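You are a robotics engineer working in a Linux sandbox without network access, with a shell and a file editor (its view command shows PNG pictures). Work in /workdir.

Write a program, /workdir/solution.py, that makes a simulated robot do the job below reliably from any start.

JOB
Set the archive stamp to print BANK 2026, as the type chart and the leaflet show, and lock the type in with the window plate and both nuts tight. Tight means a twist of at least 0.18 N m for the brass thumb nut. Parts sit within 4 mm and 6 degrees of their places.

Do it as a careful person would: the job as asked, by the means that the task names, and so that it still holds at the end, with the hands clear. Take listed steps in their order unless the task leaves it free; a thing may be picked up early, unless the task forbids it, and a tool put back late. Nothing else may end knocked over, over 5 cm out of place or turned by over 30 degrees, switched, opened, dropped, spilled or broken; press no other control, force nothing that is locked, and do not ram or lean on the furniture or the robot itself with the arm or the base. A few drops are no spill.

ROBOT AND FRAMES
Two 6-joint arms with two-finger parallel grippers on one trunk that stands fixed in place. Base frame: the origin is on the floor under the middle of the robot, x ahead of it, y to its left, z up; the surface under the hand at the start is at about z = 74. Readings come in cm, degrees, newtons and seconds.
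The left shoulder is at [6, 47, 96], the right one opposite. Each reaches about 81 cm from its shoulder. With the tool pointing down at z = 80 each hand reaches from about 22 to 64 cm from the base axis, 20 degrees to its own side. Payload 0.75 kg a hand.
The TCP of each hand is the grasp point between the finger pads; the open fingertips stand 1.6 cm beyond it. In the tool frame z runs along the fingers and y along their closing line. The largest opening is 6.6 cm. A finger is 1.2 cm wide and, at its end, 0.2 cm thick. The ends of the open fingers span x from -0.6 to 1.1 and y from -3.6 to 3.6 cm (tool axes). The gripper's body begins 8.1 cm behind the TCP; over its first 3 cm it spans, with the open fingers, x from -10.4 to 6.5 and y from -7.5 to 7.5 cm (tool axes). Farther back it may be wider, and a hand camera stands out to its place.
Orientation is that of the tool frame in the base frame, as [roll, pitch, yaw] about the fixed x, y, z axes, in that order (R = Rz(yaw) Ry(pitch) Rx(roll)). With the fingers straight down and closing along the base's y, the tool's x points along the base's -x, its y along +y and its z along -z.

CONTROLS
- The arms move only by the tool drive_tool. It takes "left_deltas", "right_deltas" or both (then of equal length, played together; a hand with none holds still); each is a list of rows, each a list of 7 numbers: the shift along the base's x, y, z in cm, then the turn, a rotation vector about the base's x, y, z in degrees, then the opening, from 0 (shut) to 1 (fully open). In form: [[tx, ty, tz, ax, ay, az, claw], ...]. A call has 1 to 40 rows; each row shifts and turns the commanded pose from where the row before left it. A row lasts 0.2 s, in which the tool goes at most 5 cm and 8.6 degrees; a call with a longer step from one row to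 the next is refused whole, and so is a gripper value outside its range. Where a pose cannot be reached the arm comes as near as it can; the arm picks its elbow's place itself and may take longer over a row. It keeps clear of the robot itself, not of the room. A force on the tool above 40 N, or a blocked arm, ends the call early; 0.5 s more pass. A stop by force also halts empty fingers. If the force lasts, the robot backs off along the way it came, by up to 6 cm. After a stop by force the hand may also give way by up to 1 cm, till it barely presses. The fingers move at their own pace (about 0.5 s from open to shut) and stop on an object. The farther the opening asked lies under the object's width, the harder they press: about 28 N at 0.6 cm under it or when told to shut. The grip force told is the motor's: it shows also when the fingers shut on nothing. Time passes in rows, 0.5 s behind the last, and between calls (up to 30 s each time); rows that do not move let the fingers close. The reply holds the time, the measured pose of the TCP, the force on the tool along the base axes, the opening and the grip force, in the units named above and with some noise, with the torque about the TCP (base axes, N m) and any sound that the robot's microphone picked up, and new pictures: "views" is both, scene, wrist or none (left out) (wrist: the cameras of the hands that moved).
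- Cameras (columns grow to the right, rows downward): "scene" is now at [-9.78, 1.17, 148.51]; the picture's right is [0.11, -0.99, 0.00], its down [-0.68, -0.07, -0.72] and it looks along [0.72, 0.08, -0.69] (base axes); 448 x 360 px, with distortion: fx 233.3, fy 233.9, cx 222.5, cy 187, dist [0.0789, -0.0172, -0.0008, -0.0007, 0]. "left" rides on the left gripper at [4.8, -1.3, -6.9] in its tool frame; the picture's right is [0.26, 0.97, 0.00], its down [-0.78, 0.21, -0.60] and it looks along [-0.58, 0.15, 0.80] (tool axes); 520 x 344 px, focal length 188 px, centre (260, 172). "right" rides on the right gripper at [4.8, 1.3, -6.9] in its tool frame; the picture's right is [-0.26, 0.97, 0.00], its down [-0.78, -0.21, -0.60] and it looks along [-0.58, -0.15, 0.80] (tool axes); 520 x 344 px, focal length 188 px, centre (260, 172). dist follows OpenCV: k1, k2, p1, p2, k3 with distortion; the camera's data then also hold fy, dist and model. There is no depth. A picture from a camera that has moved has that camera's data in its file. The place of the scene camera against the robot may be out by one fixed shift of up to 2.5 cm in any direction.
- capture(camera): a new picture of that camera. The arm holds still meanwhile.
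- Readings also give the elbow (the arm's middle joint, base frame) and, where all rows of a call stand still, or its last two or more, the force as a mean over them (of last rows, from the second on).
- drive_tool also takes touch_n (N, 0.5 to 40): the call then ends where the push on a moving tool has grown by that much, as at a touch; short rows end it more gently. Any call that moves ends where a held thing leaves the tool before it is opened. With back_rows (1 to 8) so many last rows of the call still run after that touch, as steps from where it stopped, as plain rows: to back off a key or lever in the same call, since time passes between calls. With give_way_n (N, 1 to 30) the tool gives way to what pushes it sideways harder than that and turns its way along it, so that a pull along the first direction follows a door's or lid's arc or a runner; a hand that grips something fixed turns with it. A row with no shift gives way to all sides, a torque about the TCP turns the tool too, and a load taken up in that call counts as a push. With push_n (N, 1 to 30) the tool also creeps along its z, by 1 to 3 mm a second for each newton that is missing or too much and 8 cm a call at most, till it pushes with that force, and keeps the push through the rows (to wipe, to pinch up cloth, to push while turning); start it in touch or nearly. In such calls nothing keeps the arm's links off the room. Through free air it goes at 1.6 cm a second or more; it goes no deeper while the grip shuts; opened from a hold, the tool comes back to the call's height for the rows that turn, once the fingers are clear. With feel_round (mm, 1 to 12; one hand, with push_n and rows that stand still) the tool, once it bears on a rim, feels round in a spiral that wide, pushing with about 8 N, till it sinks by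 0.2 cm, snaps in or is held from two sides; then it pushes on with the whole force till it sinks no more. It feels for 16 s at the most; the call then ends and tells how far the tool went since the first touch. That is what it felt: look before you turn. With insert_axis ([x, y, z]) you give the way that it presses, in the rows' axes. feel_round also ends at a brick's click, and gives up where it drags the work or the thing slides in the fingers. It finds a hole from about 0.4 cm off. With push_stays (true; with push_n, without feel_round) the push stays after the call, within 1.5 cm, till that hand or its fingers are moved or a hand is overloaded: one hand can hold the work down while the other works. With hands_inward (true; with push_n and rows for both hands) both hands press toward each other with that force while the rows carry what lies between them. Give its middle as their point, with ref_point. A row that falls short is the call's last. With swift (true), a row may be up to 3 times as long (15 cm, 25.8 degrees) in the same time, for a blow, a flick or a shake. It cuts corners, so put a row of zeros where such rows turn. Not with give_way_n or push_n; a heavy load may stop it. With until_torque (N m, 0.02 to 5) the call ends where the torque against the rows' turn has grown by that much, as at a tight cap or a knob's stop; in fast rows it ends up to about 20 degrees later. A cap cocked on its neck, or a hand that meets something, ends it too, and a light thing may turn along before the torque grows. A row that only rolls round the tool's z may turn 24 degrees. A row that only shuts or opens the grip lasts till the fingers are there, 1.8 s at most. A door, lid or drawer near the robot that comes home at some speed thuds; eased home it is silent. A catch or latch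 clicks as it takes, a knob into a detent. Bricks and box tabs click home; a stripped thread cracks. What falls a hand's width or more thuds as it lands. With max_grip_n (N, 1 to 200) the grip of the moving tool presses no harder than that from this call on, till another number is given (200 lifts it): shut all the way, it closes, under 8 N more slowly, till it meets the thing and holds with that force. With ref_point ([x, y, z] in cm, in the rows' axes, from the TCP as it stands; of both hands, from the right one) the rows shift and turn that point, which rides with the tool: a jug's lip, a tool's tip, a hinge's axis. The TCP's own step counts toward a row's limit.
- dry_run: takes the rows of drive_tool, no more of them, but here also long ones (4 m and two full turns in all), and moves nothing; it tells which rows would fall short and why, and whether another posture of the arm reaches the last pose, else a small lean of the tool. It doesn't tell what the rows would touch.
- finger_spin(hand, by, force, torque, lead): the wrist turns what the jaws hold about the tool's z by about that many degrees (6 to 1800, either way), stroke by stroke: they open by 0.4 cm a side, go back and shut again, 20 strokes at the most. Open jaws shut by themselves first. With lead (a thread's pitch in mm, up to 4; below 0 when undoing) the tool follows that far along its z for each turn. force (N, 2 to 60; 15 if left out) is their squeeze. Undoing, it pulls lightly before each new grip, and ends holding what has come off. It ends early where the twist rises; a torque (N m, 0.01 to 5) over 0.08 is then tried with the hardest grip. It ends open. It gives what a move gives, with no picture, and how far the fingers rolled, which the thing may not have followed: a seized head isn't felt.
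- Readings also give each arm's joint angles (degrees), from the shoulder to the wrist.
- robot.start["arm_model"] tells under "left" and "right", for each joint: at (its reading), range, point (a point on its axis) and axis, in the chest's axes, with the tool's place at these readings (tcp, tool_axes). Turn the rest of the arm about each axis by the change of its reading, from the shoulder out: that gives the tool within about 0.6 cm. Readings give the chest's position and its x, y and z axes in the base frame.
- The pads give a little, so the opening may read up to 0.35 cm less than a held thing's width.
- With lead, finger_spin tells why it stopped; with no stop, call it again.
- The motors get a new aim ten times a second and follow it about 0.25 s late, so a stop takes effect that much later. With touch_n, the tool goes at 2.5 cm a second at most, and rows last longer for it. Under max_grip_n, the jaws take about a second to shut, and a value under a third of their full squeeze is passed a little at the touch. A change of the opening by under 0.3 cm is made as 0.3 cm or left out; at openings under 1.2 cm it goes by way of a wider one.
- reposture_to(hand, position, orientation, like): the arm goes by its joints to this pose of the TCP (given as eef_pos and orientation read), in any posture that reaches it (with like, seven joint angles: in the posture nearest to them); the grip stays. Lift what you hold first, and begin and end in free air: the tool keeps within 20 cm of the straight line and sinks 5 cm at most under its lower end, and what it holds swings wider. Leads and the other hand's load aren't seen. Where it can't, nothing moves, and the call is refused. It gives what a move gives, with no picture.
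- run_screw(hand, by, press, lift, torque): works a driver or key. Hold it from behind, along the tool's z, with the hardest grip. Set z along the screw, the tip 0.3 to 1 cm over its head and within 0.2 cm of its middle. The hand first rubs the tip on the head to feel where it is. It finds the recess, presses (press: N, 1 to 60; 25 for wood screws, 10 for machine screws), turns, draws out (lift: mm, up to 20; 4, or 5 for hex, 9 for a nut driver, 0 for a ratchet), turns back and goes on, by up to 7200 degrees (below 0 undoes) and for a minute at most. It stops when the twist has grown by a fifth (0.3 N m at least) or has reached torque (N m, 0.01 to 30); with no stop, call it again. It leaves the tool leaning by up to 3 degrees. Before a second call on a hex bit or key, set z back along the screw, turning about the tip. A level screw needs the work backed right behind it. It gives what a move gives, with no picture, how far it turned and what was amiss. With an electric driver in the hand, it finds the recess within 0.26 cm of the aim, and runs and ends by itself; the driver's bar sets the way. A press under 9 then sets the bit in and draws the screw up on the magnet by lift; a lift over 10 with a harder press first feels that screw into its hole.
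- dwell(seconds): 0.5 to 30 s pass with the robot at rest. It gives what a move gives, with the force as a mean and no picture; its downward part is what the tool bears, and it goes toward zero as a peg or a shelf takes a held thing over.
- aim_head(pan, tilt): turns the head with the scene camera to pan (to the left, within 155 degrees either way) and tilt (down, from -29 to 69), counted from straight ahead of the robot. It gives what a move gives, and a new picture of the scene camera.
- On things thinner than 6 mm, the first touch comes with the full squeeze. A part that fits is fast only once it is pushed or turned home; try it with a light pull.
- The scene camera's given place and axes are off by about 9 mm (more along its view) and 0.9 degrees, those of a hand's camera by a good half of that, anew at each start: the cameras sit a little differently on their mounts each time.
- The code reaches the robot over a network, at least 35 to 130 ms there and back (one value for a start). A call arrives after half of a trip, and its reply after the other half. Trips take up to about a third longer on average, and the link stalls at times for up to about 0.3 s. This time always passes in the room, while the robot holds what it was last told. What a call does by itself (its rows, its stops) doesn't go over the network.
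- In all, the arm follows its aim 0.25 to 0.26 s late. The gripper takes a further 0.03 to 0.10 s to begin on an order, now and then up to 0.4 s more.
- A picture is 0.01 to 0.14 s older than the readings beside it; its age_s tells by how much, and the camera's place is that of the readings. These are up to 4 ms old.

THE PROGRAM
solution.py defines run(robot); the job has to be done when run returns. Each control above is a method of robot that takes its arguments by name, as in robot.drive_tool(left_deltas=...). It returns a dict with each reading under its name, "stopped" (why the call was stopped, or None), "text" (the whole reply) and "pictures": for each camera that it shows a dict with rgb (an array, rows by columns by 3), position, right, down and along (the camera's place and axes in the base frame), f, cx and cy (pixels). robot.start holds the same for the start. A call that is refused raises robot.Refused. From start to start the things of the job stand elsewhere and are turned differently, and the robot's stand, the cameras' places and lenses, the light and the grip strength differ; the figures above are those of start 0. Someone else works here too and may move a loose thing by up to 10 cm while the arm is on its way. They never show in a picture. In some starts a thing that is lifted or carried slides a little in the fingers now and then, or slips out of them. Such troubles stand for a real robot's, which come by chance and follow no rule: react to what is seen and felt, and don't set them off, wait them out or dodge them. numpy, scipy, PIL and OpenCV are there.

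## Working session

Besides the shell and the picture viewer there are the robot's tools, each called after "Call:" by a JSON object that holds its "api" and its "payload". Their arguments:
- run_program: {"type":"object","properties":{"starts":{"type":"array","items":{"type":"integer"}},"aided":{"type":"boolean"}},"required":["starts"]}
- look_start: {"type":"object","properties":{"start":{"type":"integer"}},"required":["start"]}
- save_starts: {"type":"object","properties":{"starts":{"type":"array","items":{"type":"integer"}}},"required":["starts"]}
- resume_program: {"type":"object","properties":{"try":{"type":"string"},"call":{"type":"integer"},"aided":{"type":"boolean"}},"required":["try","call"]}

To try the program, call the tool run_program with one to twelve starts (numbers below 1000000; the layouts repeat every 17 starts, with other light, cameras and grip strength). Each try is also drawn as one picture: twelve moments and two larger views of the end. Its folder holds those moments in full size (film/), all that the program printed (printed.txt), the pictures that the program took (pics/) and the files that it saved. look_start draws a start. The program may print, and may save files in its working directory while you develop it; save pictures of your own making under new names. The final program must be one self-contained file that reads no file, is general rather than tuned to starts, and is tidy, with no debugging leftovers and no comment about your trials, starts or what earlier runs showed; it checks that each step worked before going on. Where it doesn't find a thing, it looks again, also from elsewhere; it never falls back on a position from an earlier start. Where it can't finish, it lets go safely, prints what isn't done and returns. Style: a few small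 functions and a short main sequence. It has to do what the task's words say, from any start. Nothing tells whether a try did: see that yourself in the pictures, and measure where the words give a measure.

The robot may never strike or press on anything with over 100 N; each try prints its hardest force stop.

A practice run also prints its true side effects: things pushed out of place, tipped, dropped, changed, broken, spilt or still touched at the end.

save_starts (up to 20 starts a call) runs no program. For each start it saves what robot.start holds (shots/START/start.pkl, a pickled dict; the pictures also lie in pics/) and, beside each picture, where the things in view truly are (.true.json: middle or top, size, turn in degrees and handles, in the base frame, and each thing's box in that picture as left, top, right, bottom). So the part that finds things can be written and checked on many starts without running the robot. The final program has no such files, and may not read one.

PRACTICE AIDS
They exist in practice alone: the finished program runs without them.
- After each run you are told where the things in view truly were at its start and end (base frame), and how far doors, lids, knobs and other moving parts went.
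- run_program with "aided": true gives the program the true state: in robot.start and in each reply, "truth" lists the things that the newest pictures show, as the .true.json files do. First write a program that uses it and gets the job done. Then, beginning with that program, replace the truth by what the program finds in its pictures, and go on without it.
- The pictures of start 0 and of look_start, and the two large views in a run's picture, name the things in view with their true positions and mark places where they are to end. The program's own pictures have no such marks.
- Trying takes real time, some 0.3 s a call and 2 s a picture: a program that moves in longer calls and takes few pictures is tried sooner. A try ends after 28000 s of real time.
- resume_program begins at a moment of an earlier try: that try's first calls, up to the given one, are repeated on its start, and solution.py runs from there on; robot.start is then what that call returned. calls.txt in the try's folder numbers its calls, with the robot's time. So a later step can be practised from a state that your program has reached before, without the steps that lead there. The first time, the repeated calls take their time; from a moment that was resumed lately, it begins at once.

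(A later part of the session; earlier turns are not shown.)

```bash
cd /workdir && cat src/c_vision.py src/c_where.py
```

```text
# ---------------------------------------------------------------- seeing: draw a model, compare it with the picture

CHANNELS = np.float32([[.2, .2, .2], [1, 0, -1], [.5, -1, .5]]).T  # brightness and two colour differences


def blur(image, sigma):
    return cv2.GaussianBlur(image, (0, 0), sigma)


def grow(image, size):
    return cv2.dilate(image.astype(np.float32), np.ones((size, size)))


def in_front(corners, near=1.5):
    """The part of a polygon that lies before the lens."""
    kept = []
    for a, b in zip(np.roll(corners, 1, 0), corners):
        if (a[2] < near) != (b[2] < near):
            kept.append(a + (b - a) * (near - a[2]) / (b[2] - a[2]))
        if b[2] >= near:
            kept.append(b)
    return np.reshape(kept, (-1, 3))


def inside(corners, width, height):
    """Mask of the pixels whose middles lie in a polygon."""
    following, rows = np.roll(corners, 1, 0), np.arange(height)[:, None]
    row, edge = np.nonzero((corners[:, 1] <= rows) != (following[:, 1] <= rows))
    a, b = corners[edge], following[edge]
    column = a[:, 0] + (row - a[:, 1]) * (b[:, 0] - a[:, 0]) / (b[:, 1] - a[:, 1])
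    cuts = np.sort(row * width + np.clip(np.ceil(column), 0, width).astype(int))
    return np.repeat(np.arange(len(cuts) + 1) % 2 == 1, np.diff(np.r_[0, cuts, width * height])).reshape(height, width)


class View:
    """A picture, the mask of its usable pixels, and the pose and lens (f, cx, cy) of its camera."""

    def __init__(self, rgb, valid, pose, lens):
        self.rgb, self.valid, self.pose, self.lens = rgb, valid, pose, np.array(lens)
        self.size = np.array(valid.shape[::-1])

    def pixel(self, points):
        local = apply(inv(self.pose), points)
        return local[..., :2] / np.maximum(local[..., 2:], .5) * self.lens[0] + self.lens[1:]

    def ray(self, u, v):
        f, cx, cy = self.lens
        return np.stack([(u - cx) / f, (v - cy) / f, np.ones_like(u)], -1)

    def rays(self):
        return self.ray(*np.indices(self.valid.shape)[::-1])

    def sample(self, points):
        """The colours at a grid of points, and which of them are usable."""
        pixels = np.float32(self.pixel(points))
        rgb, valid = (cv2.remap(np.float32(a), pixels, None, cv2.INTER_LINEAR) for a in (self.rgb, self.valid))
        return rgb, valid > .99

    def shows(self, points):
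        """The share of the points that fall on usable pixels."""
        return self.sample(points[None])[1].mean()

    def crop(self, points, step):
        """The surroundings of the points, shrunk by the factor step."""
        pixels = self.pixel(points)
        low = np.clip(pixels.min(0) - 7 * step, 0, self.size - 4 * step).astype(int)
        size = np.maximum((np.minimum(pixels.max(0) + 7 * step, self.size) - low) // step, 4).astype(int)
        part = np.s_[low[1]:low[1] + size[1] * step, low[0]:low[0] + size[0] * step]
        rgb, valid = (cv2.resize(np.float32(a[part]), size, interpolation=cv2.INTER_AREA) for a in (self.rgb, self.valid))
        return View(rgb, valid > .99, self.pose, (self.lens + np.r_[0, .5 - low]) / step - (0, .5, .5))

    def overhead(self, middle, half, scale):
        """The square round a point, as if the camera looked straight down; scale is in pixels per cm."""
        pose, side = frame(self.pose[:3, 3], turn((180, 0, 0))), 2 * int(half * scale) + 1
        x, y, depth = apply(inv(pose), middle) * scale
        top = View(None, np.zeros((side, side)), pose, (depth, side // 2 - x, side // 2 - y))
        top.rgb, top.valid = self.sample(apply(pose, top.rays() * depth / scale))
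        return top

    def draw(self, bodies, zoom):
        """For each pixel of the zoomed picture, the number of the face there (0: none) and its inverse depth."""
        size, (f, cx, cy) = self.size * zoom, (self.lens + (0, .5, .5)) * zoom - (0, .5, .5)
        faces, nearness = np.zeros(size[::-1], np.int32), np.zeros(size[::-1], np.float32)
        across, down = np.float32((np.arange(size[0]) - cx) / f), np.float32((np.arange(size[1]) - cy) / f)
        number = 1
        for model, pose in bodies:
            local = inv(self.pose) @ pose
            points, normals = apply(local, model.points), model.normals @ local[:3, :3].T
            offsets = (normals * points[model.starts[:-1]]).sum(1)
            for i in np.flatnonzero(offsets < -.02):
                corners = points[model.starts[i]:model.starts[i + 1]]
                corners = corners if corners[:, 2].min() > 1.5 else in_front(corners)
                if len(corners) < 3:
                    continue
                pixels = corners[:, :2] / corners[:, 2:] * f + (cx, cy)
                (u0, v0), (u1, v1) = np.clip([pixels.min(0), pixels.max(0) + 2], 0, size).astype(int)
                if u0 < u1 and v0 < v1:
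                    a, b, c = np.float32(normals[i] / offsets[i])
                    near = np.minimum(a * across[u0:u1] + (b * down[v0:v1, None] + c), np.float32(1 / corners[:, 2].min()))
                    hit = inside(pixels - (u0, v0), u1 - u0, v1 - v0) & (near > nearness[v0:v1, u0:u1])
                    np.copyto(nearness[v0:v1, u0:u1], near, where=hit)
                    faces[v0:v1, u0:u1][hit] = number + i
            number += len(offsets)
        return faces, nearness

    def paint(self, faces, colours):
        return blur(cv2.resize(colours[faces], self.size, interpolation=cv2.INTER_AREA), .7)

    def detail(self, rgb):
        """Edges and fine marks, without the slow changes of light and shadow."""
        weight = np.float32(self.valid)
        fine, coarse = (blur(rgb * weight[..., None], s) / (blur(weight, s)[..., None] + 1e-3) for s in (.7, 2.5))
        return (fine - coarse) @ CHANNELS * weight[..., None]


def palette(bodies):
    return np.concatenate([np.float32([TABLE])] + [model.colours for model, _ in bodies])


def compare(view, bodies, colours, recolour):
    """How well the first body matches the view, and the normal equations for a step of its pose."""
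    model, pose = bodies[0]
    faces, nearness = view.draw(bodies, 3)
    middles, nearness = faces[1::3, 1::3], nearness[1::3, 1::3]
    if recolour:
        miss, numbers = (view.rgb - view.paint(faces, colours))[view.valid], middles[view.valid]
        sums = np.stack([np.bincount(numbers, channel, len(colours)) for channel in miss.T], 1)
        colours += (sums + 3 * (palette(bodies) - colours)) / (np.bincount(numbers, minlength=len(colours)) + 3)[:, None]
    drawn, seen = view.detail(view.paint(faces, colours)), view.detail(view.rgb)
    own = (middles > 0) & (middles <= len(model.colours))
    near, blocked = grow(nearness * own, 5), grow(nearness * ~own, 7)
    across, down = (cv2.Sobel(drawn, -1, *order, scale=1 / 8) for order in ((1, 0), (0, 1)))
    used = (blocked < near * 1.02) & (grow(~view.valid, 3) == 0) & ((across ** 2 + down ** 2 + drawn ** 2).sum(2) > 1)
    allowed = 20 + (.5 if recolour else 3) * blur((drawn ** 2).sum(2), 1.5)
    weight = 1 / (1 + blur(((seen - drawn) ** 2).sum(2), 1) / allowed)[used] / 400
    across, down, near, seen, drawn = across[used], down[used], near[used], seen[used], drawn[used]
    rays, local = view.ray(*np.nonzero(used)[::-1]), inv(view.pose) @ pose
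    shifts = np.stack([-across, -down, across * rays[:, :1] + down * rays[:, 1:2]], 2) @ local[:3, :3]
    shifts *= view.lens[0] * near[:, None, None]
    turns = np.radians(np.cross(apply(inv(local), rays / near[:, None])[:, None], shifts))
    slopes = np.concatenate([shifts, turns], 2).reshape(-1, 6)
    weighted = slopes.T * np.repeat(weight, 3)
    score = (seen * drawn).sum() / np.sqrt(((seen ** 2).sum() + 500) * ((drawn ** 2).sum() + 500))
    return score, weighted @ slopes, weighted @ (seen - drawn).ravel()


def fit(view, model, guess, slack, others=(), steps=(2, 1), start=None, recolour=True):
    """The score and pose of the best match near the guess; slack is how far that may be off, in the model's axes."""
    pose, prior = guess if start is None else start, np.diag(np.power(slack, -2.))
    for step in steps:
        part, colours = view.crop(apply(pose, model.points), step), palette([(model, pose), *others])
        for count in range(8):
            score, curvature, slope = compare(part, [(model, pose), *others], colours, recolour and step <= 2)
            change = np.linalg.solve(curvature + prior, slope + prior @ gap(np.eye(4), inv(pose) @ guess))
            pose = pose @ moved(np.eye(4), change)
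            if count and change @ curvature @ change < .3:
                break
    return score, pose


def search(view, parts, guesses, reach, scale):
    """Slide each guess over the table to its best match. Returns the scores and poses, the best first."""
    points = np.concatenate([apply(guesses[0] @ offset, model.points) for model, offset in parts])
    middle = (points.min(0) + points.max(0)) / 2
    half = norm(points - middle, axis=1).max() + 4 / scale
    stamp, area = view.overhead(middle, half, scale), view.overhead(middle, half + reach, scale)
    stamp.valid[:], seen, found = True, area.detail(area.rgb), []
    for guess in guesses:
        bodies = [(model, guess @ offset) for model, offset in parts]
        faces = stamp.draw(bodies, 2)[0]
        drawn = stamp.detail(stamp.paint(faces, palette(bodies)))
        energy = cv2.matchTemplate((seen ** 2).sum(2), grow(faces[::2, ::2] > 0, 5), cv2.TM_CCORR)
        scores = cv2.matchTemplate(seen, drawn, cv2.TM_CCORR) / np.sqrt((energy + .1 * (drawn ** 2).sum()) * (drawn ** 2).sum())
        _, score, _, place = cv2.minMaxLoc(scores)
        x, y = (np.array(place) - len(scores) // 2) / scale
        found.append((score, at(x, -y) @ guess))
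    return sorted(found, key=lambda match: -match[0])


def hand_view(picture, pose):
    """The view of a hand's camera, with the colours scaled so that the table has its usual one."""
    rgb = np.float32(picture['rgb'])
    table = np.median(rgb[(rgb[..., 2] > 1.1 * rgb[..., 0]) & (rgb[..., 2] > 50)], 0)
    lens = picture['f'], picture['cx'] - .5, picture['cy'] - .5
    return View(rgb * np.float32(TABLE / table), np.ones(rgb.shape[:2], bool), pose, lens)


def told_camera(picture):
    axes = Rotation.from_matrix(np.c_[picture['right'], picture['down'], picture['along']])
    return frame(picture['position'], axes.as_matrix())


def true_mount(picture, told_mount, width):
    """Where a camera sits on its tool, judged by where it shows the fingertips."""
    view = hand_view(picture, told_mount)
    light = view.rgb.max(2, keepdims=True)
    dark = np.percentile(light, 25)
    view.rgb = np.float32(BLACK + np.clip((light - dark - 8) / (100 - dark), 0, 1) * np.subtract(TABLE, BLACK))
    pixels, fingers = np.indices(view.valid.shape)[::-1].transpose(1, 2, 0), at(.17, .07, .21)
    for steps, radius in (((8, 4), 90), ((4, 2), 65), ((2, 1), 55)):
        tips = view.pixel(apply(fingers, [(0, -width / 2, 1.6), (0, width / 2, 1.6)]))
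        view.valid = norm(pixels[:, :, None] - tips, axis=3).min(2) < radius
        _, fingers = fit(view, Model(finger_faces(width)), fingers, (.6, .6, .6, .1, .1, .1), steps=steps, recolour=False)
    return inv(fingers) @ view.pose


# ---------------------------------------------------------------- finding the things on the table

MIDDLE = np.array([45, 10, TABLE_Z + 1.5])  # of the part of the table that the hands can reach
LOOSE = (1.5, 1.5, .4, 2, 2, 15)  # how far a thing's guessed pose may be off


class Thing:
    def __init__(self, name, pose, score=0.):
        self.name, self.pose, self.score, self.model = name, pose, score, MODELS[name]

    @property
    def body(self):
        return self.model, self.pose

    @property
    def points(self):
        return apply(self.pose, self.model.points)

    def distance(self, places):
        """From places on the table to the thing's outline."""
        local = apply(inv(self.pose), places)[..., :2]
        return norm(np.maximum(abs(local) - abs(self.model.points[:, :2]).max(0), 0), axis=-1)


def mosaic(views):
    """One view of the table from far above; each place comes from the camera that stood most nearly over it."""
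    total, weights = 0, 1e-6
    for view in views:
        top = view.overhead(MIDDLE, 55, 4)
        weight = (top.valid * blur(np.float32(top.valid), 2) ** 8 / norm(top.rays(), axis=2) ** 10)[..., None]
        total, weights = total + top.rgb * weight, weights + weight
    return View(np.float32(total / weights), weights[..., 0] > 1e-4, at(*MIDDLE + (0, 0, 1000), roll=180), (4000, 220, 220))


def spots(top):
    """Small patches in the mosaic that are less blue than the table round them: their places, and the likely kind."""
    red, green, blue = np.where(top.valid[..., None], top.rgb, np.float32(TABLE)).transpose(2, 0, 1)
    warmth = (red - blue) / (red + blue + 20)
    ground = cv2.morphologyEx(warmth, cv2.MORPH_OPEN, np.ones((23, 23)))
    peaks, places = blur(warmth - ground, 2.5), apply(top.pose, top.rays() * 1000)
    for v, u in zip(*np.nonzero((peaks == grow(peaks, 13)) & (peaks > .03) & (ground < -.07) & (places[..., 0] < 76))):
        r, g, b = (channel[v - 3:v + 4, u - 3:u + 4].mean() for channel in (red, green, blue))
        yield places[v, u], 'spacer' if peaks[v, u] < .17 else 'nut' if g - b > .4 * (r - b) else 'type'


def read_face(view, pose):
    """The glyph that best matches the face of a type, and how well."""
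    x, y = np.mgrid[-1.1:1.11:.1, -.9:.91:.1]
    face = view.sample(apply(pose, np.dstack([x, y, np.full_like(x, 2.6)])))[0][..., 1]
    signs = {name: blur(np.float32(glyph_picture(name)), 8)[10:191:10, 30:171:10] for name in STROKES}
    return max((cv2.matchTemplate(face, sign, cv2.TM_CCOEFF_NORMED).max(), name) for name, sign in signs.items())


def recognise(view, kind, place, others=()):
    """The type, spacer or nut that best explains the view near a place."""
    yaws = {'type': range(0, 360, 15), 'spacer': range(-90, 90, 15), 'nut': [0]}[kind]
    found = []
    for _, pose in search(view, [(MODELS[kind], at())], [at(*place[:2], TABLE_Z, yaw) for yaw in yaws], 1.5, 7)[:3]:
        _, pose = fit(view, MODELS[kind], pose, LOOSE, others, steps=(1,))
        legible, name = read_face(view, pose) if kind == 'type' else (1, kind)
        score, pose = fit(view, MODELS[name], pose, LOOSE, others, steps=(1,), recolour=False)
        found.append(Thing(name, pose, score * legible * view.shows(apply(pose, MODELS[name].points)) ** .5))
    return max(found, key=lambda thing: thing.score)


def find_things(views):
    top, things = mosaic(views), []
    for name, parts in (('block', [(MODELS['block'], at())]), ('plate', [(MODELS['plate'], at(z=REST_HEIGHT)), (MODELS['rest'], at())])):
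        score, pose = search(top, parts, [at(*MIDDLE[:2], TABLE_Z, yaw) for yaw in range(-90, 90, 3)], 35, 3)[0]
        things.append(Thing(name, pose @ parts[0][1], score))
        top.valid &= things[-1].distance(apply(top.pose, top.rays() * 1000)) > (0 if name == 'block' else 1.5)
    for place, kind in spots(top):
        hull = apply(at(*place[:2], TABLE_Z), np.r_[ring(2, 0), ring(1.5, 2.6)])
        nearest = sorted(views, key=lambda view: norm(view.pose[:3, 3] - place) / (view.shows(hull) ** 3 + .01))
        things.append(max((recognise(view, kind, place) for view in nearest[:2]), key=lambda thing: thing.score))
    return things
```

```bash
cd /workdir && cat src/d_arm.py src/e_bench.py
```

```text
# ---------------------------------------------------------------- the arms

TRAVEL_Z = TABLE_Z + 11  # at this height of the TCP, hand and load pass over everything


class Arm:
    """One arm with its camera. Its joints are soft and stick, so each is led by its sag and by its friction."""

    def __init__(self, robot, side):
        self.robot, self.side = robot, side
        model, picture = robot.start['arm_model'][side], robot.start['pictures'][side]
        shoulder, elbow, wrist = np.array(model['point'])[[1, 3, 5]]
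        self.shoulder = shoulder + robot.start['chest position']
        self.links = norm([elbow - shoulder, wrist - elbow, model['tcp'] - wrist], axis=1)
        self.sag, self.friction = np.array([0, -.6, -.5, 0, 0, 0]), np.array([.1, 1.1, .45, .15, .18, .2])
        self.error = np.zeros(6)  # from the pose that is read to the pose that the camera shows
        self.load, self.hold = None, None  # the thing in the fingers, and its pose in the tool frame
        self.note(robot.start)
        self.command, self.opening = self.reading, min(self.width, 6.6)
        self.told_mount = inv(self.reading) @ told_camera(picture)
        self.mount = true_mount(picture, self.told_mount, self.width)

    def note(self, reply):
        self.reply, self.width = reply, reply[self.side + '_width']
        self.reading = at(*reply[self.side + '_eef_pos'], *reply[self.side + '_orientation'][::-1])

    @property
    def pose(self):
        return moved(self.reading, self.error)

    def look(self):
        picture = self.robot.capture(camera=self.side)['pictures'][self.side]
        self.reading = told_camera(picture) @ inv(self.told_mount)
        view = hand_view(picture, self.pose @ self.mount)
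        fingers = np.zeros(view.valid.shape, np.uint8)
        for hull in finger_hulls(self.width):
            cv2.fillConvexPoly(fingers, cv2.convexHull(np.int32(view.pixel(apply(self.pose, hull)).round())), 1)
        view.valid = grow(fingers, 5) == 0
        return view

    def align(self, view, seen, true):
        """Correct the poses of the hand and its view, so that what was seen at one pose lies at the other."""
        self.error = gap(self.reading, true @ inv(seen) @ self.pose)
        view.pose = self.pose @ self.mount

    def stretch(self, pose):
        return norm(apply(pose, (0, 0, -self.links[2])) - self.shoulder)

    def joints(self, pose):
        upper, fore, hand = self.links
        x, y, z = apply(pose, (0, 0, -hand)) - self.shoulder
        span = np.clip(self.stretch(pose), 5, upper + fore - .1)
        yaw, slope = np.degrees([np.arctan2(y, x), np.arctan2(-z, np.hypot(x, y))])
        rise, fall = (np.degrees(np.arccos((a * a + span * span - b * b) / (2 * a * span)))
                      for a, b in ((upper, fore), (fore, upper)))
        wrist = inv(at(yaw=yaw, pitch=slope + fall)) @ pose @ at(pitch=-90)
        return np.r_[yaw, slope - rise, rise + fall, Rotation.from_matrix(wrist[:3, :3]).as_euler('XYX', degrees=True)]

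    def tool(self, q):
        upper, fore, hand = self.links
        return (at(*self.shoulder, q[0], q[1]) @ at(upper, pitch=q[2]) @ at(fore, roll=q[3])
                @ at(pitch=q[4], roll=q[5]) @ at(hand, pitch=90))

    def reaches(self, pose, limit=59.3):
        pose = moved(pose, -self.error)
        if not 18 < self.stretch(pose) < limit:
            return False
        swivel, bend, roll = self.joints(pose)[3:]
        return abs(swivel) < 110 and 22 < bend < 108 and abs(roll) < 160

    def send(self, commands, **options):
        rows = []
        for command in commands:
            step = gap(self.command, command)
            count = int(max(norm(step[:3]) / 4.8, norm(step[3:]) / 8.4)) + 1
            rows += [[*step / count, self.opening / 6.6]] * count
            self.command = command
        for first in range(0, len(rows), 40):
            self.note(self.robot.drive_tool(**{self.side + '_deltas': rows[first:first + 40]}, **options))
            if self.reply['stopped']:
                self.command = self.reading
                raise Trouble(self.reply['stopped'])

    def glide(self, *goals, pace=3.):
        """Go through the goals on straight lines. Returns the last joint angles and the side each was led from."""
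        q = self.joints(self.reading)
        side = np.clip((self.joints(self.command) - q - self.sag) / self.friction, -1, 1)
        commands = []
        for goal in goals:
            first, goal = q, moved(goal, -self.error)
            start, last = self.tool(first), self.joints(goal)
            count = 3 + int(max(norm(goal[:3, 3] - start[:3, 3]) / pace, abs(last - first)[3:].max() / 7) * 1.3)
            for share in (1 - np.cos(np.linspace(0, np.pi, count + 1)[1:])) / 2:
                way = self.tool(first + share * (last - first))
                way[:3, 3] = start[:3, 3] + share * (goal[:3, 3] - start[:3, 3])
                before, q = q, self.joints(way)
                side = np.clip(side + (q - before) / .08, -1, 1)
                commands.append(self.tool(q + self.sag + side * self.friction))
        self.send(commands)
        return q, side

    def move(self, *goals, within=.3, tries=4):
        """Go through free air, and correct till the hand is that near to the last goal."""
        for _ in range(tries):
            before = self.joints(self.reading)
            q, side = self.glide(*goals)
            short = np.clip(q - self.joints(self.reading), -1, 1)
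            far = abs(q - before).max() > 8
            self.sag = np.clip(self.sag + short * (.8 if far else .45), -4, 4)
            self.friction = np.clip(self.friction + short * side * (.03 if far else .1), (.08, .8, .3, .1, .1, .1), 1.6)
            goals = goals[-1:]
            if norm(gap(self.pose, goals[0]) * (1, 1, .5, .1, .1, .1)) < within:
                return

    def travel(self, goal, within=.6):
        """Go up, over and down."""
        corners = [raised(pose, TRAVEL_Z - pose[2, 3]) for pose in (self.pose, goal) if pose[2, 3] < TRAVEL_Z - .5]
        self.move(*corners, goal, within=within)

    def park(self):
        place = at(self.shoulder[0] + 26, self.shoulder[1], TRAVEL_Z + 6) @ DOWN
        if norm(gap(self.pose, place)[:3]) > 5:
            self.travel(place, within=5)

    def relax(self):
        """Stop pressing on anything."""
        self.send([self.tool(self.joints(self.reading) + self.sag)] * 2)

    def grip(self, opening):
        self.opening = opening
        self.send([self.command] * 3)


# ---------------------------------------------------------------- keeping track of the things

SEEN = .45  # the least score of a match that counts


def upright(pose, z):
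    return at(*pose[:2, 3], z, heading(pose))


def viewpoint(arm, x, y, height):
    """The most nearly upright pose of the hand from which its camera sees that place on the table."""
    bearing = np.degrees(np.arctan2(y - arm.shoulder[1], x - arm.shoulder[0]))
    poses = [at(x, y, TABLE_Z, bearing, -tilt) @ at(yaw=-bearing) @ at(2, 0, height) @ DOWN for tilt in range(0, 45, 3)]
    return next((pose for pose in poses if arm.reaches(pose, 58.5)), poses[-1])


class Bench:
    """Both arms, the block with the parts that are mounted on it, and the loose things."""

    def __init__(self, robot):
        self.left, self.right = Arm(robot, 'left'), Arm(robot, 'right')
        self.block, self.mounted, self.loose, self.surveys = None, [], [], 0

    def use(self, arm):
        (self.right if arm is self.left else self.left).park()
        return arm

    def mount(self, name, pose):
        """From now on, count a part at this pose in the block's frame as a piece of the block."""
        self.mounted.append(name)
        self.block.model = Model(self.block.model.faces + placed(MODELS[name].faces, pose))

    def survey(self):
        """Look over the whole table, each time from other places."""
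        aside, views = (0, 3, -3)[self.surveys % 3], []
        self.surveys += 1
        for arm, lanes in ((self.right, (-3, -22)), (self.left, (41, 18))):
            self.use(arm)
            for y, way in zip(lanes, (1, -1)):
                for x in (25, 34, 43, 52, 61)[::way]:
                    arm.travel(viewpoint(arm, x - abs(aside), y + aside, 14 + aside / 2), within=1.5)
                    views.append(arm.look())
        block, *things = find_things(views)
        self.loose = [thing for thing in things if thing.score > (.35 if thing.name == 'plate' else SEEN)]
        for thing in self.loose:
            thing.pose = upright(thing.pose, TABLE_Z + REST_HEIGHT * (thing.name == 'plate'))
        if self.block is None:
            self.measure_block(block)

    def measure_block(self, block):
        self.left.travel(viewpoint(self.left, *block.pose[:2, 3], 14))
        view = self.left.look()
        _, pose = search(view, [(block.model, at())], [block.pose @ at(yaw=yaw) for yaw in range(-8, 9, 2)], 3, 4)[0]
        score, pose = fit(view, block.model, pose, (1, 1, 1, 2, 2, 3), steps=(4, 2, 1))
        if score < SEEN:
            raise Trouble('the stamp block was not found')
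        self.block = Thing('block', upright(pose, TABLE_Z))
        self.left.align(view, pose, self.block.pose)

    def sight_block(self, arm, steps=(2, 1)):
        """Take a picture, and correct the hand's pose by the block in it."""
        view = arm.look()
        others = [(arm.load.model, arm.pose @ arm.hold)] if arm.load else []
        score, pose = fit(view, self.block.model, self.block.pose, (.6, .6, .6, .7, .7, 1.5), others, steps)
        if score < SEEN:
            raise Trouble('the stamp block is not in sight')
        arm.align(view, pose, self.block.pose)
        return view

    def sight_load(self, arm, view=None):
        """Measure how the thing sits in the fingers."""
        view, thing = view or arm.look(), arm.load
        across = abs(arm.hold[1, :3])
        slack = np.r_[.3 - .25 * across, 1 + 3 * across]
        score, pose = fit(view, thing.model, arm.pose @ arm.hold, slack, [self.block.body])
        if score < SEEN or arm.width < .5:
            raise Trouble(f'{thing.name} is not in the fingers as it should be')
        arm.hold = inv(arm.pose) @ pose

    def sight(self, arm, thing, anew=False):
        """Take a picture of a loose thing; correct its place, and the height and lean of the hand."""
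        view, z = arm.look(), thing.pose[2, 3]
        if anew and thing.name != 'plate':
            match = recognise(view, 'type' if thing.name in STROKES else thing.name, thing.pose[:3, 3])
            if match.name != thing.name or match.score < SEEN:
                raise Trouble(f'{thing.name} is no longer where it was')
            thing.pose = upright(match.pose, z)
        others = [(MODELS['rest'], raised(thing.pose, -REST_HEIGHT))] if thing.name == 'plate' else []
        score, pose = fit(view, thing.model, thing.pose, (1, 1, .4, 1.5, 1.5, 6), others, (8, 4, 2, 1) if others else (2, 1))
        if score < SEEN:
            raise Trouble(f'{thing.name} is no longer where it was')
        thing.pose = upright(pose, z)
        arm.align(view, pose, thing.pose)

    def find(self, name, arm):
        matches = [thing for thing in self.loose if thing.name == name]
        if not matches:
            raise Trouble(f'{name} was not found')
        return min(matches, key=lambda thing: -thing.score if name == 'spacer' else norm(thing.pose[:3, 3] - arm.shoulder))
```

```bash
cd /workdir && cat src/f_handle.py src/g_job.py dev/log.py dev/r1.py mk.sh; cat tmp/fits.py tmp/z.py tmp/lib.py
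```

```text
# ---------------------------------------------------------------- taking things and putting them down

def grip_pose(thing, yaw, tilt=0):
    """A pose of the tool, in the frame of the thing, that holds it. At yaw 0 the fingers close along its y."""
    pad_height = {'nut': .95, 'plate': .3, 'spacer': 1.75}.get(thing.name, 1.9)
    return at(z=pad_height, yaw=yaw, pitch=tilt) @ at(z=1) @ DOWN


def span(thing, grip):
    """How wide the thing is between the fingers."""
    if thing.name in WIDTH:
        return 2.2 if abs(grip[0, 1]) > .7 else WIDTH[thing.name]
    return 2.6 if thing.name == 'nut' else 4.6


def hand_outline(opening):
    """Points on the outside of the fingers, the gripper's body and the camera, in the tool frame."""
    edges = [((x0, s * (opening / 2 + .3), 1.6), (x1, s * (opening / 2 + 1.8), -3)) for s in (-1, 1) for x0, x1 in ((-.4, -1.3), (.65, 1.9))]
    edges += [((x, -7.5, -8.1), (x, 7.5, -8.1)) for x in (-10.4, -5, 2, 6.5)] + [((7.5, -3.5, -6), (7.5, 3.5, -6))]
    return np.concatenate([np.linspace(a, b, 10) for a, b in edges])


def is_free(bench, thing, pose, opening):
    """Whether the hand at that pose keeps clear of the table and of all other things."""
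    points = apply(pose, hand_outline(opening))
    others = [other for other in (bench.block, *bench.loose) if other is not thing]
    return points[:, 2].min() > TABLE_Z and not any(
        ((other.distance(points) < .3) & (points[:, 2] < other.points[:, 2].max() + .3)).any() for other in others)


def can_take(bench, arm, thing, pose, grip):
    tool = pose @ grip
    return (arm.reaches(tool) and arm.reaches(tool @ at(z=-7), 60) and arm.reaches(raised(tool, 6), 60)
            and is_free(bench, thing, tool, span(thing, grip) + 1.4))


def take(bench, arm, thing, grip):
    def tool():
        """A round thing keeps the heading that the grip was chosen for."""
        return at(*thing.pose[:3, 3], planned if thing.name == 'nut' else heading(thing.pose)) @ grip

    planned, width = heading(thing.pose), span(thing, grip)
    bench.use(arm).opening = min(width + 1.6, 6.6)
    arm.travel(tool() @ at(z=-7.5))
    bench.sight(arm, thing, anew=True)
    arm.move(tool() @ at(z=-3.5))
    bench.sight(arm, thing)
    arm.move(tool() @ at(z=-2), tool(), within=.15)
    arm.grip(0)
    if not -.5 < arm.width - width < .25:
        raise Trouble(f'the fingers missed {thing.name}')
    bench.loose.remove(thing)
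    arm.load, arm.hold = thing, inv(arm.pose) @ thing.pose
    arm.hold[1, 3] = (arm.hold @ grip)[1, 3] * 0
    arm.move(raised(arm.pose, 3.5), within=1)
    bench.sight_load(arm)


def press_down(arm, pose, depth=.5):
    """Lower the load to a pose and on, till something bears it. Returns how far above the pose it stays."""
    for count in (1, 2, 3):
        arm.glide(raised(pose, -depth * count) @ inv(arm.hold), pace=1)
        above = (arm.pose @ arm.hold)[2, 3] - pose[2, 3]
        if above > .3 - depth * count:
            break
    return above


def let_go(arm, room=1.4):
    arm.relax()
    thing, thing.pose = arm.load, arm.pose @ arm.hold
    arm.load = None
    arm.grip(min(arm.width + room, 6.6))
    return thing


def put_down(bench, arm, pose):
    arm.travel(raised(pose, 1.5) @ inv(arm.hold), within=.4)
    bench.sight_load(arm)
    press_down(arm, pose)
    thing = let_go(arm, 1.8)
    thing.pose = upright(thing.pose, TABLE_Z)
    bench.loose.append(thing)
    arm.move(arm.pose @ at(z=-4), within=1)


def free_poses(bench, thing):
    """Places on the table with room round them, those in front of the block first."""
    places = np.array([(x, y, TABLE_Z) for x in range(27, 61, 2) for y in range(-31, 50, 2)], float)
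    room = np.min([other.distance(places) for other in (bench.block, *bench.loose) if other is not thing], 0)
    places = places[room > 4]
    places = places[np.argsort(norm(places[:, :2] - (33, 1), axis=1))[:25]]
    return [at(*place, yaw) for place in places for yaw in sorted(range(-180, 180, 15), key=abs)]


def relay(bench, thing, arm, wanted):
    """Set the thing down at a place from which that arm can take it with one of the wanted grips."""
    yaws = range(0, 360, 15 if thing.name == 'nut' else 90)
    targets = [pose for pose in free_poses(bench, thing) if any(arm.reaches(pose @ grip, 58.5) for grip in wanted)]
    for tilt in sorted(range(-48, 49, 4), key=abs):
        grips = [(helper, grip_pose(thing, yaw, tilt)) for helper in (bench.right, bench.left) for yaw in yaws]
        for helper, grip in sorted(grips, key=lambda pair: abs(pair[0].joints(thing.pose @ pair[1])[3:] * (2, 0, 1)).sum()):
            if can_take(bench, helper, thing, thing.pose, grip):
                for pose in targets:
                    if can_take(bench, helper, thing, pose, grip):
                        take(bench, helper, thing, grip)
                        return put_down(bench, helper, at(*pose[:3, 3], heading(pose @ grip @ helper.hold)))
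    raise Trouble(f'{thing.name} is out of reach')


def fetch(bench, name, arm, yaws):
    """Get the thing upright into that hand, with the tool turned against it by one of the yaws."""
    thing = bench.find(name, arm)
    wanted = [grip_pose(thing, yaw) for yaw in yaws]
    for _ in range(3):
        for grip in wanted:
            if can_take(bench, arm, thing, thing.pose, grip):
                return take(bench, arm, thing, at(y=.3 * (name == 'spacer')) @ grip)
        relay(bench, thing, arm, wanted)
    raise Trouble(f'{name} could not be brought into reach')


# ---------------------------------------------------------------- the job

ROW = ('B', 'A', 'N', 'K', 'spacer', '2', '0', '2', '6')  # from the right end of the channel


def set_type(bench, name):
    """Dip the front edge of the foot into the channel, draw it against the wall, straighten up and slide it home."""
    arm, half, depth = bench.left, WIDTH[name] / 2, RIM - FLOOR
    start = sum(WIDTH[other] for other in bench.mounted) - HALF_LENGTH
    slot = bench.block.pose @ at(1.5 - HALF_WIDTH, start + half, FLOOR)
    aside = min(.4, HALF_LENGTH - start - 2 * half - .2)

    def piece(x, y, z, tilt):
        return slot @ at(x - 1.5, y, z, pitch=-tilt, roll=-2) @ at(1.5)

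    fetch(bench, name, arm, [-90])
    arm.travel(piece(.4, .5, 4, 10) @ inv(arm.hold))
    bench.sight_load(arm, bench.sight_block(arm, (8, 4, 2, 1)))
    arm.move(piece(.4, .5, depth + .6, 10) @ inv(arm.hold), within=.2)
    bench.sight_load(arm, bench.sight_block(arm))
    for way in ((.4, aside, depth + .4, 10), (.4, aside, .15, 10), (-.25, aside, .15, 10), (-.25, aside, .1, 0), (0, -.4, .1, 0)):
        arm.glide(piece(*way) @ inv(arm.hold), pace=.5)
    above = press_down(arm, piece(0, -.3, 0, 0))
    bench.sight_load(arm, bench.sight_block(arm))
    thing = let_go(arm)
    arm.move(raised(arm.pose, 4), within=1)
    view = bench.sight_block(arm)
    score, thing.pose = fit(view, thing.model, slot, (.2, .3, .2, 2, 2, 2), [bench.block.body])
    print('SET', name, '%.2f %.2f' % (above, score), gap(slot, thing.pose))
    bench.mount(name, at(0, start + half, FLOOR))


# ======== DEV ========
import pickle, time, os, builtins, traceback
np.set_printoptions(precision=2,suppress=True,linewidth=250,formatter={'float':'{:.2f}'.format})
exec(open('/workdir/dev/show.py').read()) if False else None
LOG=open('dev.txt','w'); FITS=[]; NPIC=[0]; CALLS=[0]; TRUTH={}; QUIET=[0]
def log(*a): builtins.print(f'[{CALLS[0]}]',*a,file=LOG,flush=True)
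def print(*a): builtins.print(*a); log(*a)
class Spy:
    def __init__(s,r): s._r=r; s.start=r.start; s.Refused=r.Refused
    def __getattr__(s,n):
        f=getattr(s._r,n)
        def g(**k):
            r=f(**k); CALLS[0]+=1
            if r.get('truth'): TRUTH['now']=r['truth']
            if r.get('stopped') or n not in ('drive_tool','capture'): log(n,{a:b for a,b in k.items() if 'deltas' not in a},'STOPPED',r.get('stopped'),r['text'][:600].replace('\n',' | '))
            return r
        return g
def wrap(cls,name,after):
    f=getattr(cls,name)
    def g(s,*a,**k):
        r=f(s,*a,**k); after(s,r,*a,**k); return r
    setattr(cls,name,g)
wrap(Arm,'glide',lambda s,r,*g,**k: log(' ',s.side[0],'to',g[-1][:3,3],'off',-gap(s.pose,g[-1]),'w',s.width,'F',s.reply[s.side+'_ft_force']))
wrap(Arm,'align',lambda s,r,*a: log('   error',s.side[0],s.error))
wrap(Arm,'grip',lambda s,r,o: log('   grip',o,s.width))
def _looked(s,v):
    NPIC[0]+=1; v.n=CALLS[0]
wrap(Arm,'look',_looked)
MOUNTS=[]
wrap(Bench,'mount',lambda s,r,n,p: MOUNTS.append((n,p)))
def mname(o): return ([n for n,m in MODELS.items() if m is o]+['block'])[0]
_fit=fit
def fit(view,model,guess,slack,others=(),*a,**k):
    score,pose=_fit(view,model,guess,slack,others,*a,**k)
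    name=[mname(model)]
    if name and hasattr(view,'n') and not QUIET[0]:
        log('   fit',name[0],'%.2f'%score,gap(at(),inv(guess)@pose))
        FITS.append(dict(n=view.n,name=name[0],rgb=np.uint8(np.clip(view.rgb,0,255)),valid=np.packbits(view.valid),pose=view.pose,lens=view.lens,guess=guess,slack=slack,out=pose,score=score,args=(a,k),
                         others=[(mname(o),p) for o,p in others],mounts=list(MOUNTS)))
    return score,pose
_recognise=recognise
def recognise(*a,**k):
    QUIET[0]+=1; t=_recognise(*a,**k); QUIET[0]-=1
    log('   recognise',t.name,'%.2f'%t.score,t.pose[:3,3],'%.0f'%heading(t.pose)); return t
_find_things=find_things
def find_things(views):
    pickle.dump([(np.uint8(np.clip(v.rgb,0,255)),v.valid,v.pose,v.lens) for v in views],open(f'survey{CALLS[0]}.pkl','wb'))
    return _find_things(views)
def checkpoint(bench,tag):
    arms={a.side:{k:v for k,v in vars(a).items() if k not in ('robot','load','reply')} for a in (bench.left,bench.right)}
    pack=lambda L:[(t.name,t.pose,t.score) for t in L]
    pickle.dump(dict(arms=arms,load={a.side:pack([a.load] if a.load else []) for a in (bench.left,bench.right)},block=pack([bench.block]),mounted=MOUNTS,loose=pack(bench.loose),calls=CALLS[0],surveys=bench.surveys),open(f'state_{tag}.pkl','wb'))
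    log('CHECKPOINT',tag)
def restore(robot,blob):
    d=pickle.loads(blob); b=Bench.__new__(Bench); un=lambda L:[Thing(*t) for t in L]
    for side,v in d['arms'].items():
        a=Arm.__new__(Arm); vars(a).update(v); a.robot=robot; a.load=(un(d['load'][side])+[None])[0]; setattr(b,side,a)
    b.block=un(d['block'])[0]; b.mounted=[]; [b.mount(*m) for m in d['mounted']]; b.loose=un(d['loose']); b.surveys=d['surveys']; CALLS[0]=d['calls']
    return b
def finish():
    pickle.dump(FITS,open('fits.pkl','wb')); print('cpu %.0f s, pictures'%time.process_time(),NPIC[0])
def run(robot):
    robot=Spy(robot)
    try:
        bench=Bench(robot); bench.survey(); checkpoint(bench,'0')
        print(' '.join('%s:%.2f'%(t.name,t.score) for t in bench.loose))
        for k,name in enumerate(ROW):
            set_type(bench,name); checkpoint(bench,k+1)
    except Exception: print(traceback.format_exc())
    finish()
#!/bin/bash
# mk.sh [dev main]: build solution.py
cd /workdir
if [ -z "$1" ]; then cat src/*.py > solution.py; else cat src/*.py dev/log.py "$@" > solution.py; fi
python -m py_compile solution.py
exec(open('/workdir/tmp/lib.py').read())
BM={}
def load(run):
    F=pickle.load(open(f'runs/{run}/fits.pkl','rb'))
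    for f in F:
        f['view']=View(np.float32(f['rgb']),np.unpackbits(f['valid'])[:344*520].reshape(344,520)>0,f['pose'],f['lens'])
        key=tuple((n,p.tobytes()) for n,p in f.get('mounts',[]))
        if key not in BM: BM[key]=Model(block_faces()+sum([placed(MODELS[n].faces,p) for n,p in f.get('mounts',[])],[]))
        get=lambda n: BM[key] if n=='block' else MODELS[n]
        f['model']=get(f['name']); f['oth']=[(get(n),p) for n,p in f['others']]
    return F
if __name__=='__main__' and len(sys.argv)>2:
    F=load(sys.argv[1]); ims=[]
    for n in sys.argv[2:]:
        f=[f for f in F if f['n']==int(n)][-1]
        ims.append(overlay(f['view'],[(f['model'],f['out'])]+f['oth'],2)[:480,120:920])
    sheet(ims,'tmp/a.png')
exec(open('tmp/fits.py').read().split('if __name__')[0])
ims=[]
for a in sys.argv[1:]:
    run,ns=a.split(':'); F=load(run)
    for n in ns.split(','):
        f=[f for f in F if f['n']==int(n)][-1]; v=f['view']
        u0,v0=np.int32(v.pixel(apply(f['out'],f['model'].points.mean(0)))-50).clip(0,(420,244))
        c=View(v.rgb[v0:v0+100,u0:u0+100],v.valid[v0:v0+100,u0:u0+100],v.pose,v.lens-(0,u0,v0))
        ims+=[cv2.resize(np.uint8(np.clip(c.rgb*1.4,0,255))[...,::-1],None,fx=4,fy=4,interpolation=cv2.INTER_CUBIC),overlay(c,[(f['model'],f['out'])]+f['oth'],4)]
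sheet(ims,'tmp/a.png')
import sys,pickle,time,os
for f in sorted(os.listdir('/workdir/src')):
    exec(compile(open('/workdir/src/'+f).read(),f,'exec'))
np.set_printoptions(precision=2,suppress=True,linewidth=200)
exec(open('/workdir/dev/show.py').read())
```

```bash
cd /workdir && ls runs runs/009_start1 runs/009_start1/film && tail -5 runs/009_start1/calls.txt && tail -30 runs/009_start1/dev.txt && cat dev/show.py && cat dev/e3.py
```

```text
runs:
002_start1
003_start0
004_start0
005_start13
006_start13
006_start2
007_start1
007_start2
007_start6
007_start9
008_start1
008_start2
009_start1
009_start2
009_start6
009_start9

runs/009_start1:
calls.txt
dev.txt
film
film.png
fits.pkl
pics
printed.txt
solution.py
state_0.pkl
state_1.pkl
state_2.pkl
state_3.pkl
state_4.pkl
state_5.pkl
state_6.pkl
state_7.pkl
state_8.pkl
state_9.pkl
survey42.pkl

runs/009_start1/film:
00_0s.png
01_22s.png
02_45s.png
03_68s.png
04_92s.png
05_116s.png
06_158s.png
07_198s.png
08_250s.png
09_297s.png
10_372s.png
11_453s.png
309 448.5 s capture
310 449.8 s drive_tool
311 451.1 s drive_tool
312 452.5 s drive_tool
313 452.6 s capture
[294]    error l [0.35 0.22 -0.49 0.01 -0.69 -0.12]
[295]   l to [33.74 1.23 76.90] off [0.08 0.03 0.01 -0.09 0.11 -0.28] w 3.78 F [1.5, -2.7, 4.6]
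[296]    grip 0 2.08
[297]   l to [33.83 1.28 80.36] off [0.03 0.06 -0.22 0.09 -0.20 0.50] w 2.08 F [0.6, -0.5, -7.8]
[298]    fit 6 0.92 [0.02 0.11 -0.13 0.20 0.31 -0.21]
[299]   l to [45.09 17.04 84.20] off [0.09 -0.23 0.19 0.19 0.32 -0.62] w 2.08 F [0.7, -0.9, 4.6]
[300]    fit block 0.86 [-0.08 0.00 -0.11 0.32 -0.71 0.24]
[300]    error l [0.59 0.27 -0.42 -0.29 0.03 -0.36]
[300]    fit 6 0.93 [-0.02 0.06 0.11 -0.17 0.42 0.06]
[301]   l to [45.11 16.96 81.39] off [0.12 -0.04 0.12 -0.24 0.16 -0.29] w 2.08 F [2.1, -1.8, 5.2]
[302]    fit block 0.86 [0.07 0.02 -0.04 -0.05 0.18 0.05]
[302]    error l [0.50 0.25 -0.37 -0.25 -0.15 -0.41]
[302]    fit 6 0.89 [0.02 -0.01 -0.05 0.21 -0.20 0.80]
[303]   l to [45.07 16.49 81.24] off [0.21 0.09 0.06 -0.22 0.02 0.48] w 2.08 F [-10.4, 11.9, 3.9]
[304]   l to [45.07 16.49 80.29] off [0.13 0.15 0.11 -0.23 -0.18 0.29] w 2.08 F [-6.1, 7.2, 5.6]
[305]   l to [44.42 16.51 80.29] off [0.41 0.16 0.18 -0.45 -0.47 0.70] w 2.08 F [15.2, -11.3, -6.3]
[306]   l to [44.95 16.49 80.03] off [0.36 0.08 0.20 -0.03 -0.60 0.72] w 2.08 F [-7.5, 7.1, 2.3]
[307]   l to [45.19 16.09 80.03] off [0.17 0.41 -0.01 0.09 -0.00 0.79] w 2.08 F [-11.8, 13.1, 2.7]
[308]   l to [45.19 16.19 79.43] off [0.25 0.26 0.52 -0.01 -0.10 0.80] w 2.08 F [-3.8, 7.4, 13.2]
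[309]    fit block 0.87 [0.07 -0.04 0.11 -0.31 0.06 -0.24]
[309]    error l [0.40 0.26 -0.44 0.06 -0.23 -0.17]
[309]    fit 6 0.90 [-0.03 0.08 0.07 0.91 0.34 -0.28]
[311]    grip 3.48 3.49
[312]   l to [45.29 16.41 83.90] off [0.01 -0.01 0.02 -0.00 0.10 0.70] w 3.49 F [0.2, 0.0, -8.5]
[313]    fit block 0.82 [-0.12 -0.08 -0.03 -0.08 0.35 -0.05]
[313]    error l [0.45 0.32 -0.40 0.13 -0.58 -0.12]
[313]    fit 6 0.93 [0.03 0.13 0.17 1.90 0.68 0.64]
[313] SET 6 0.02 0.93 [0.03 0.13 0.17 1.92 0.61 0.64]
[313] CHECKPOINT 9
[313] cpu 25 s, pictures 96
def overlay(view,bodies,s=2):
    ids,_=view.draw(bodies,s)
    im=cv2.resize(np.clip(view.rgb*1.2,0,255).astype(np.uint8)[...,::-1],None,fx=s,fy=s,interpolation=cv2.INTER_CUBIC)
    e=(ids!=np.roll(ids,1,0))|(ids!=np.roll(ids,1,1)); im[e]=im[e]*.4+np.array([0,150,0])
    bad=cv2.resize((~view.valid).astype(np.uint8),None,fx=s,fy=s,interpolation=0)>0; im[bad]=im[bad]*.7+(40,0,40)
    return im
def sheet(ims,out,W=1600):
    h=max(i.shape[0] for i in ims); w=max(i.shape[1] for i in ims)
    nc=max(1,min(len(ims),W//w)); nr=-(-len(ims)//nc); M=np.zeros((nr*h,nc*w,3),np.uint8)
    for k,i in enumerate(ims): M[k//nc*h:k//nc*h+i.shape[0],k%nc*w:k%nc*w+i.shape[1]]=i
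    cv2.imwrite(out,M)
import pickle
np.set_printoptions(precision=2,suppress=True,linewidth=220,formatter={'float':'{:5.2f}'.format})
SHOTS=[]
_glide=Arm.glide
def glide(self,*g,**k):
    r=_glide(self,*g,**k); print(self.side[0],g[-1][:3,3],'err',gap(self.pose,g[-1]),'sag',self.sag,'fr',self.friction,'F',self.reply[self.side+'_ft_force']); return r
Arm.glide=glide
def shot(a,tag):
    r=a.robot.capture(camera=a.side); SHOTS.append(dict(tag=tag,h=a.side,pic=r['pictures'][a.side],T=a.reading,width=a.width,truth=r.get('truth')))
def station(a,x,y,h,yaw=0):
    for t in range(0,45,3):
        az=np.degrees(np.arctan2(y-a.shoulder[1],x-a.shoulder[0]))
        P=at(x,y,74,az,-t)@at(yaw=yaw-az)@at(2,0,h)@DOWN
        if a.stretch(P)<58.5: return P
def run(robot):
    L,R=Arm(robot,'left'),Arm(robot,'right')
    try:
        for x in (32,41,50,59,67):
            R.move(station(R,x,-13,14),within=.6); shot(R,'survey')
        R.move(station(R,45,3,14),within=.6); shot(R,'block')
        print('stud')
        for z,t in ((86,8),(83,4),(82,2),(81,1),(82,2)):
            R.move(at(45,-1.3,z,49.5,-t)@DOWN,within=.12,tries=5); print(R.joints(R.reading),R.stretch(R.reading))
        R.move(at(32,-30,92)@DOWN,within=1)
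        for x in (32,41,50,59):
            L.move(station(L,x,33,14),within=.6); shot(L,'survey')
        L.move(station(L,45,10,14),within=.6); shot(L,'block')
        print('fine')
        for y in (4,8,12,16):
            L.move(at(45,y+4,86,-90)@DOWN,at(45,y,82,-90)@DOWN,within=.1,tries=6)
            print('down');L.glide(at(45,y,81,-90)@DOWN)
    except Trouble as e: print('TROUBLE',e)
    pickle.dump((robot.start,SHOTS),open('log.pkl','wb'))
```

View /workdir/runs/009_start1/film.png

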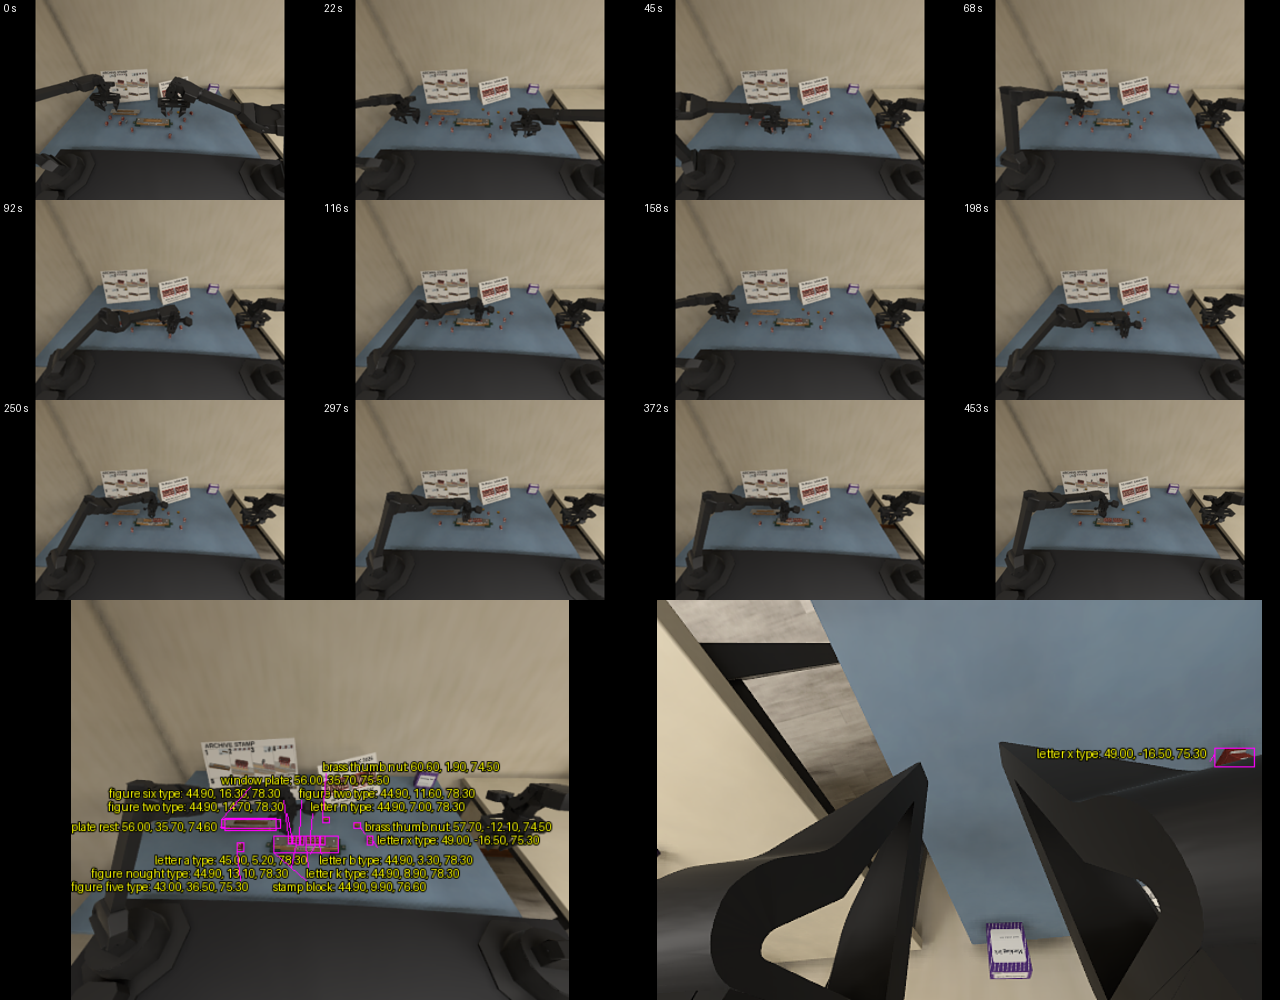

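```bash
cd /workdir && ls tmp dev shots | head -100; ls runs/003_start0/pics | head -50; ls runs/002_start1/pics | head -50
```

```text
dev:
arm0.py
e1.py
e2.py
e3.py
kin.py
log.py
mod0.py
mod1.py
r1.py
shape.py
show.py
vis0.py

shots:
0
1
10
11
12
13
14
15
16
2
3
4
5
6
7
8
9

tmp:
a.png
b.png
blk.pkl
blk2.pkl
c.png
common.py
crop.py
eye13.pkl
fits.py
fk.py
g
gly.pkl
lib.py
prof.py
s0_left.png
s0_right.png
s0_scene.png
t.py
t10.py
t11.py
t12.py
t2.py
t3.py
t4.py
t5.py
t6.py
t7.py
t8.py
t9.py
typ.pkl
up.py
v1.py
v2.py
v3.py
views.pkl
x.py
z.py
000_left.json
000_left.png
000_right.json
000_right.png
000_scene.json
000_scene.png
001_left.json
001_left.png
002_left.json
002_left.png
003_left.json
003_left.png
005_left.json
005_left.png
006_left.json
006_left.png
007_left.json
007_left.png
009_left.json
009_left.png
010_left.json
010_left.png
012_left.json
012_left.png
013_left.json
013_left.png
015_right.json
015_right.png
016_right.json
016_right.png
017_right.json
017_right.png
019_right.json
019_right.png
020_right.json
020_right.png
021_right.json
021_right.png
000_left.json
000_left.png
000_right.json
000_right.png
000_scene.json
000_scene.png
```

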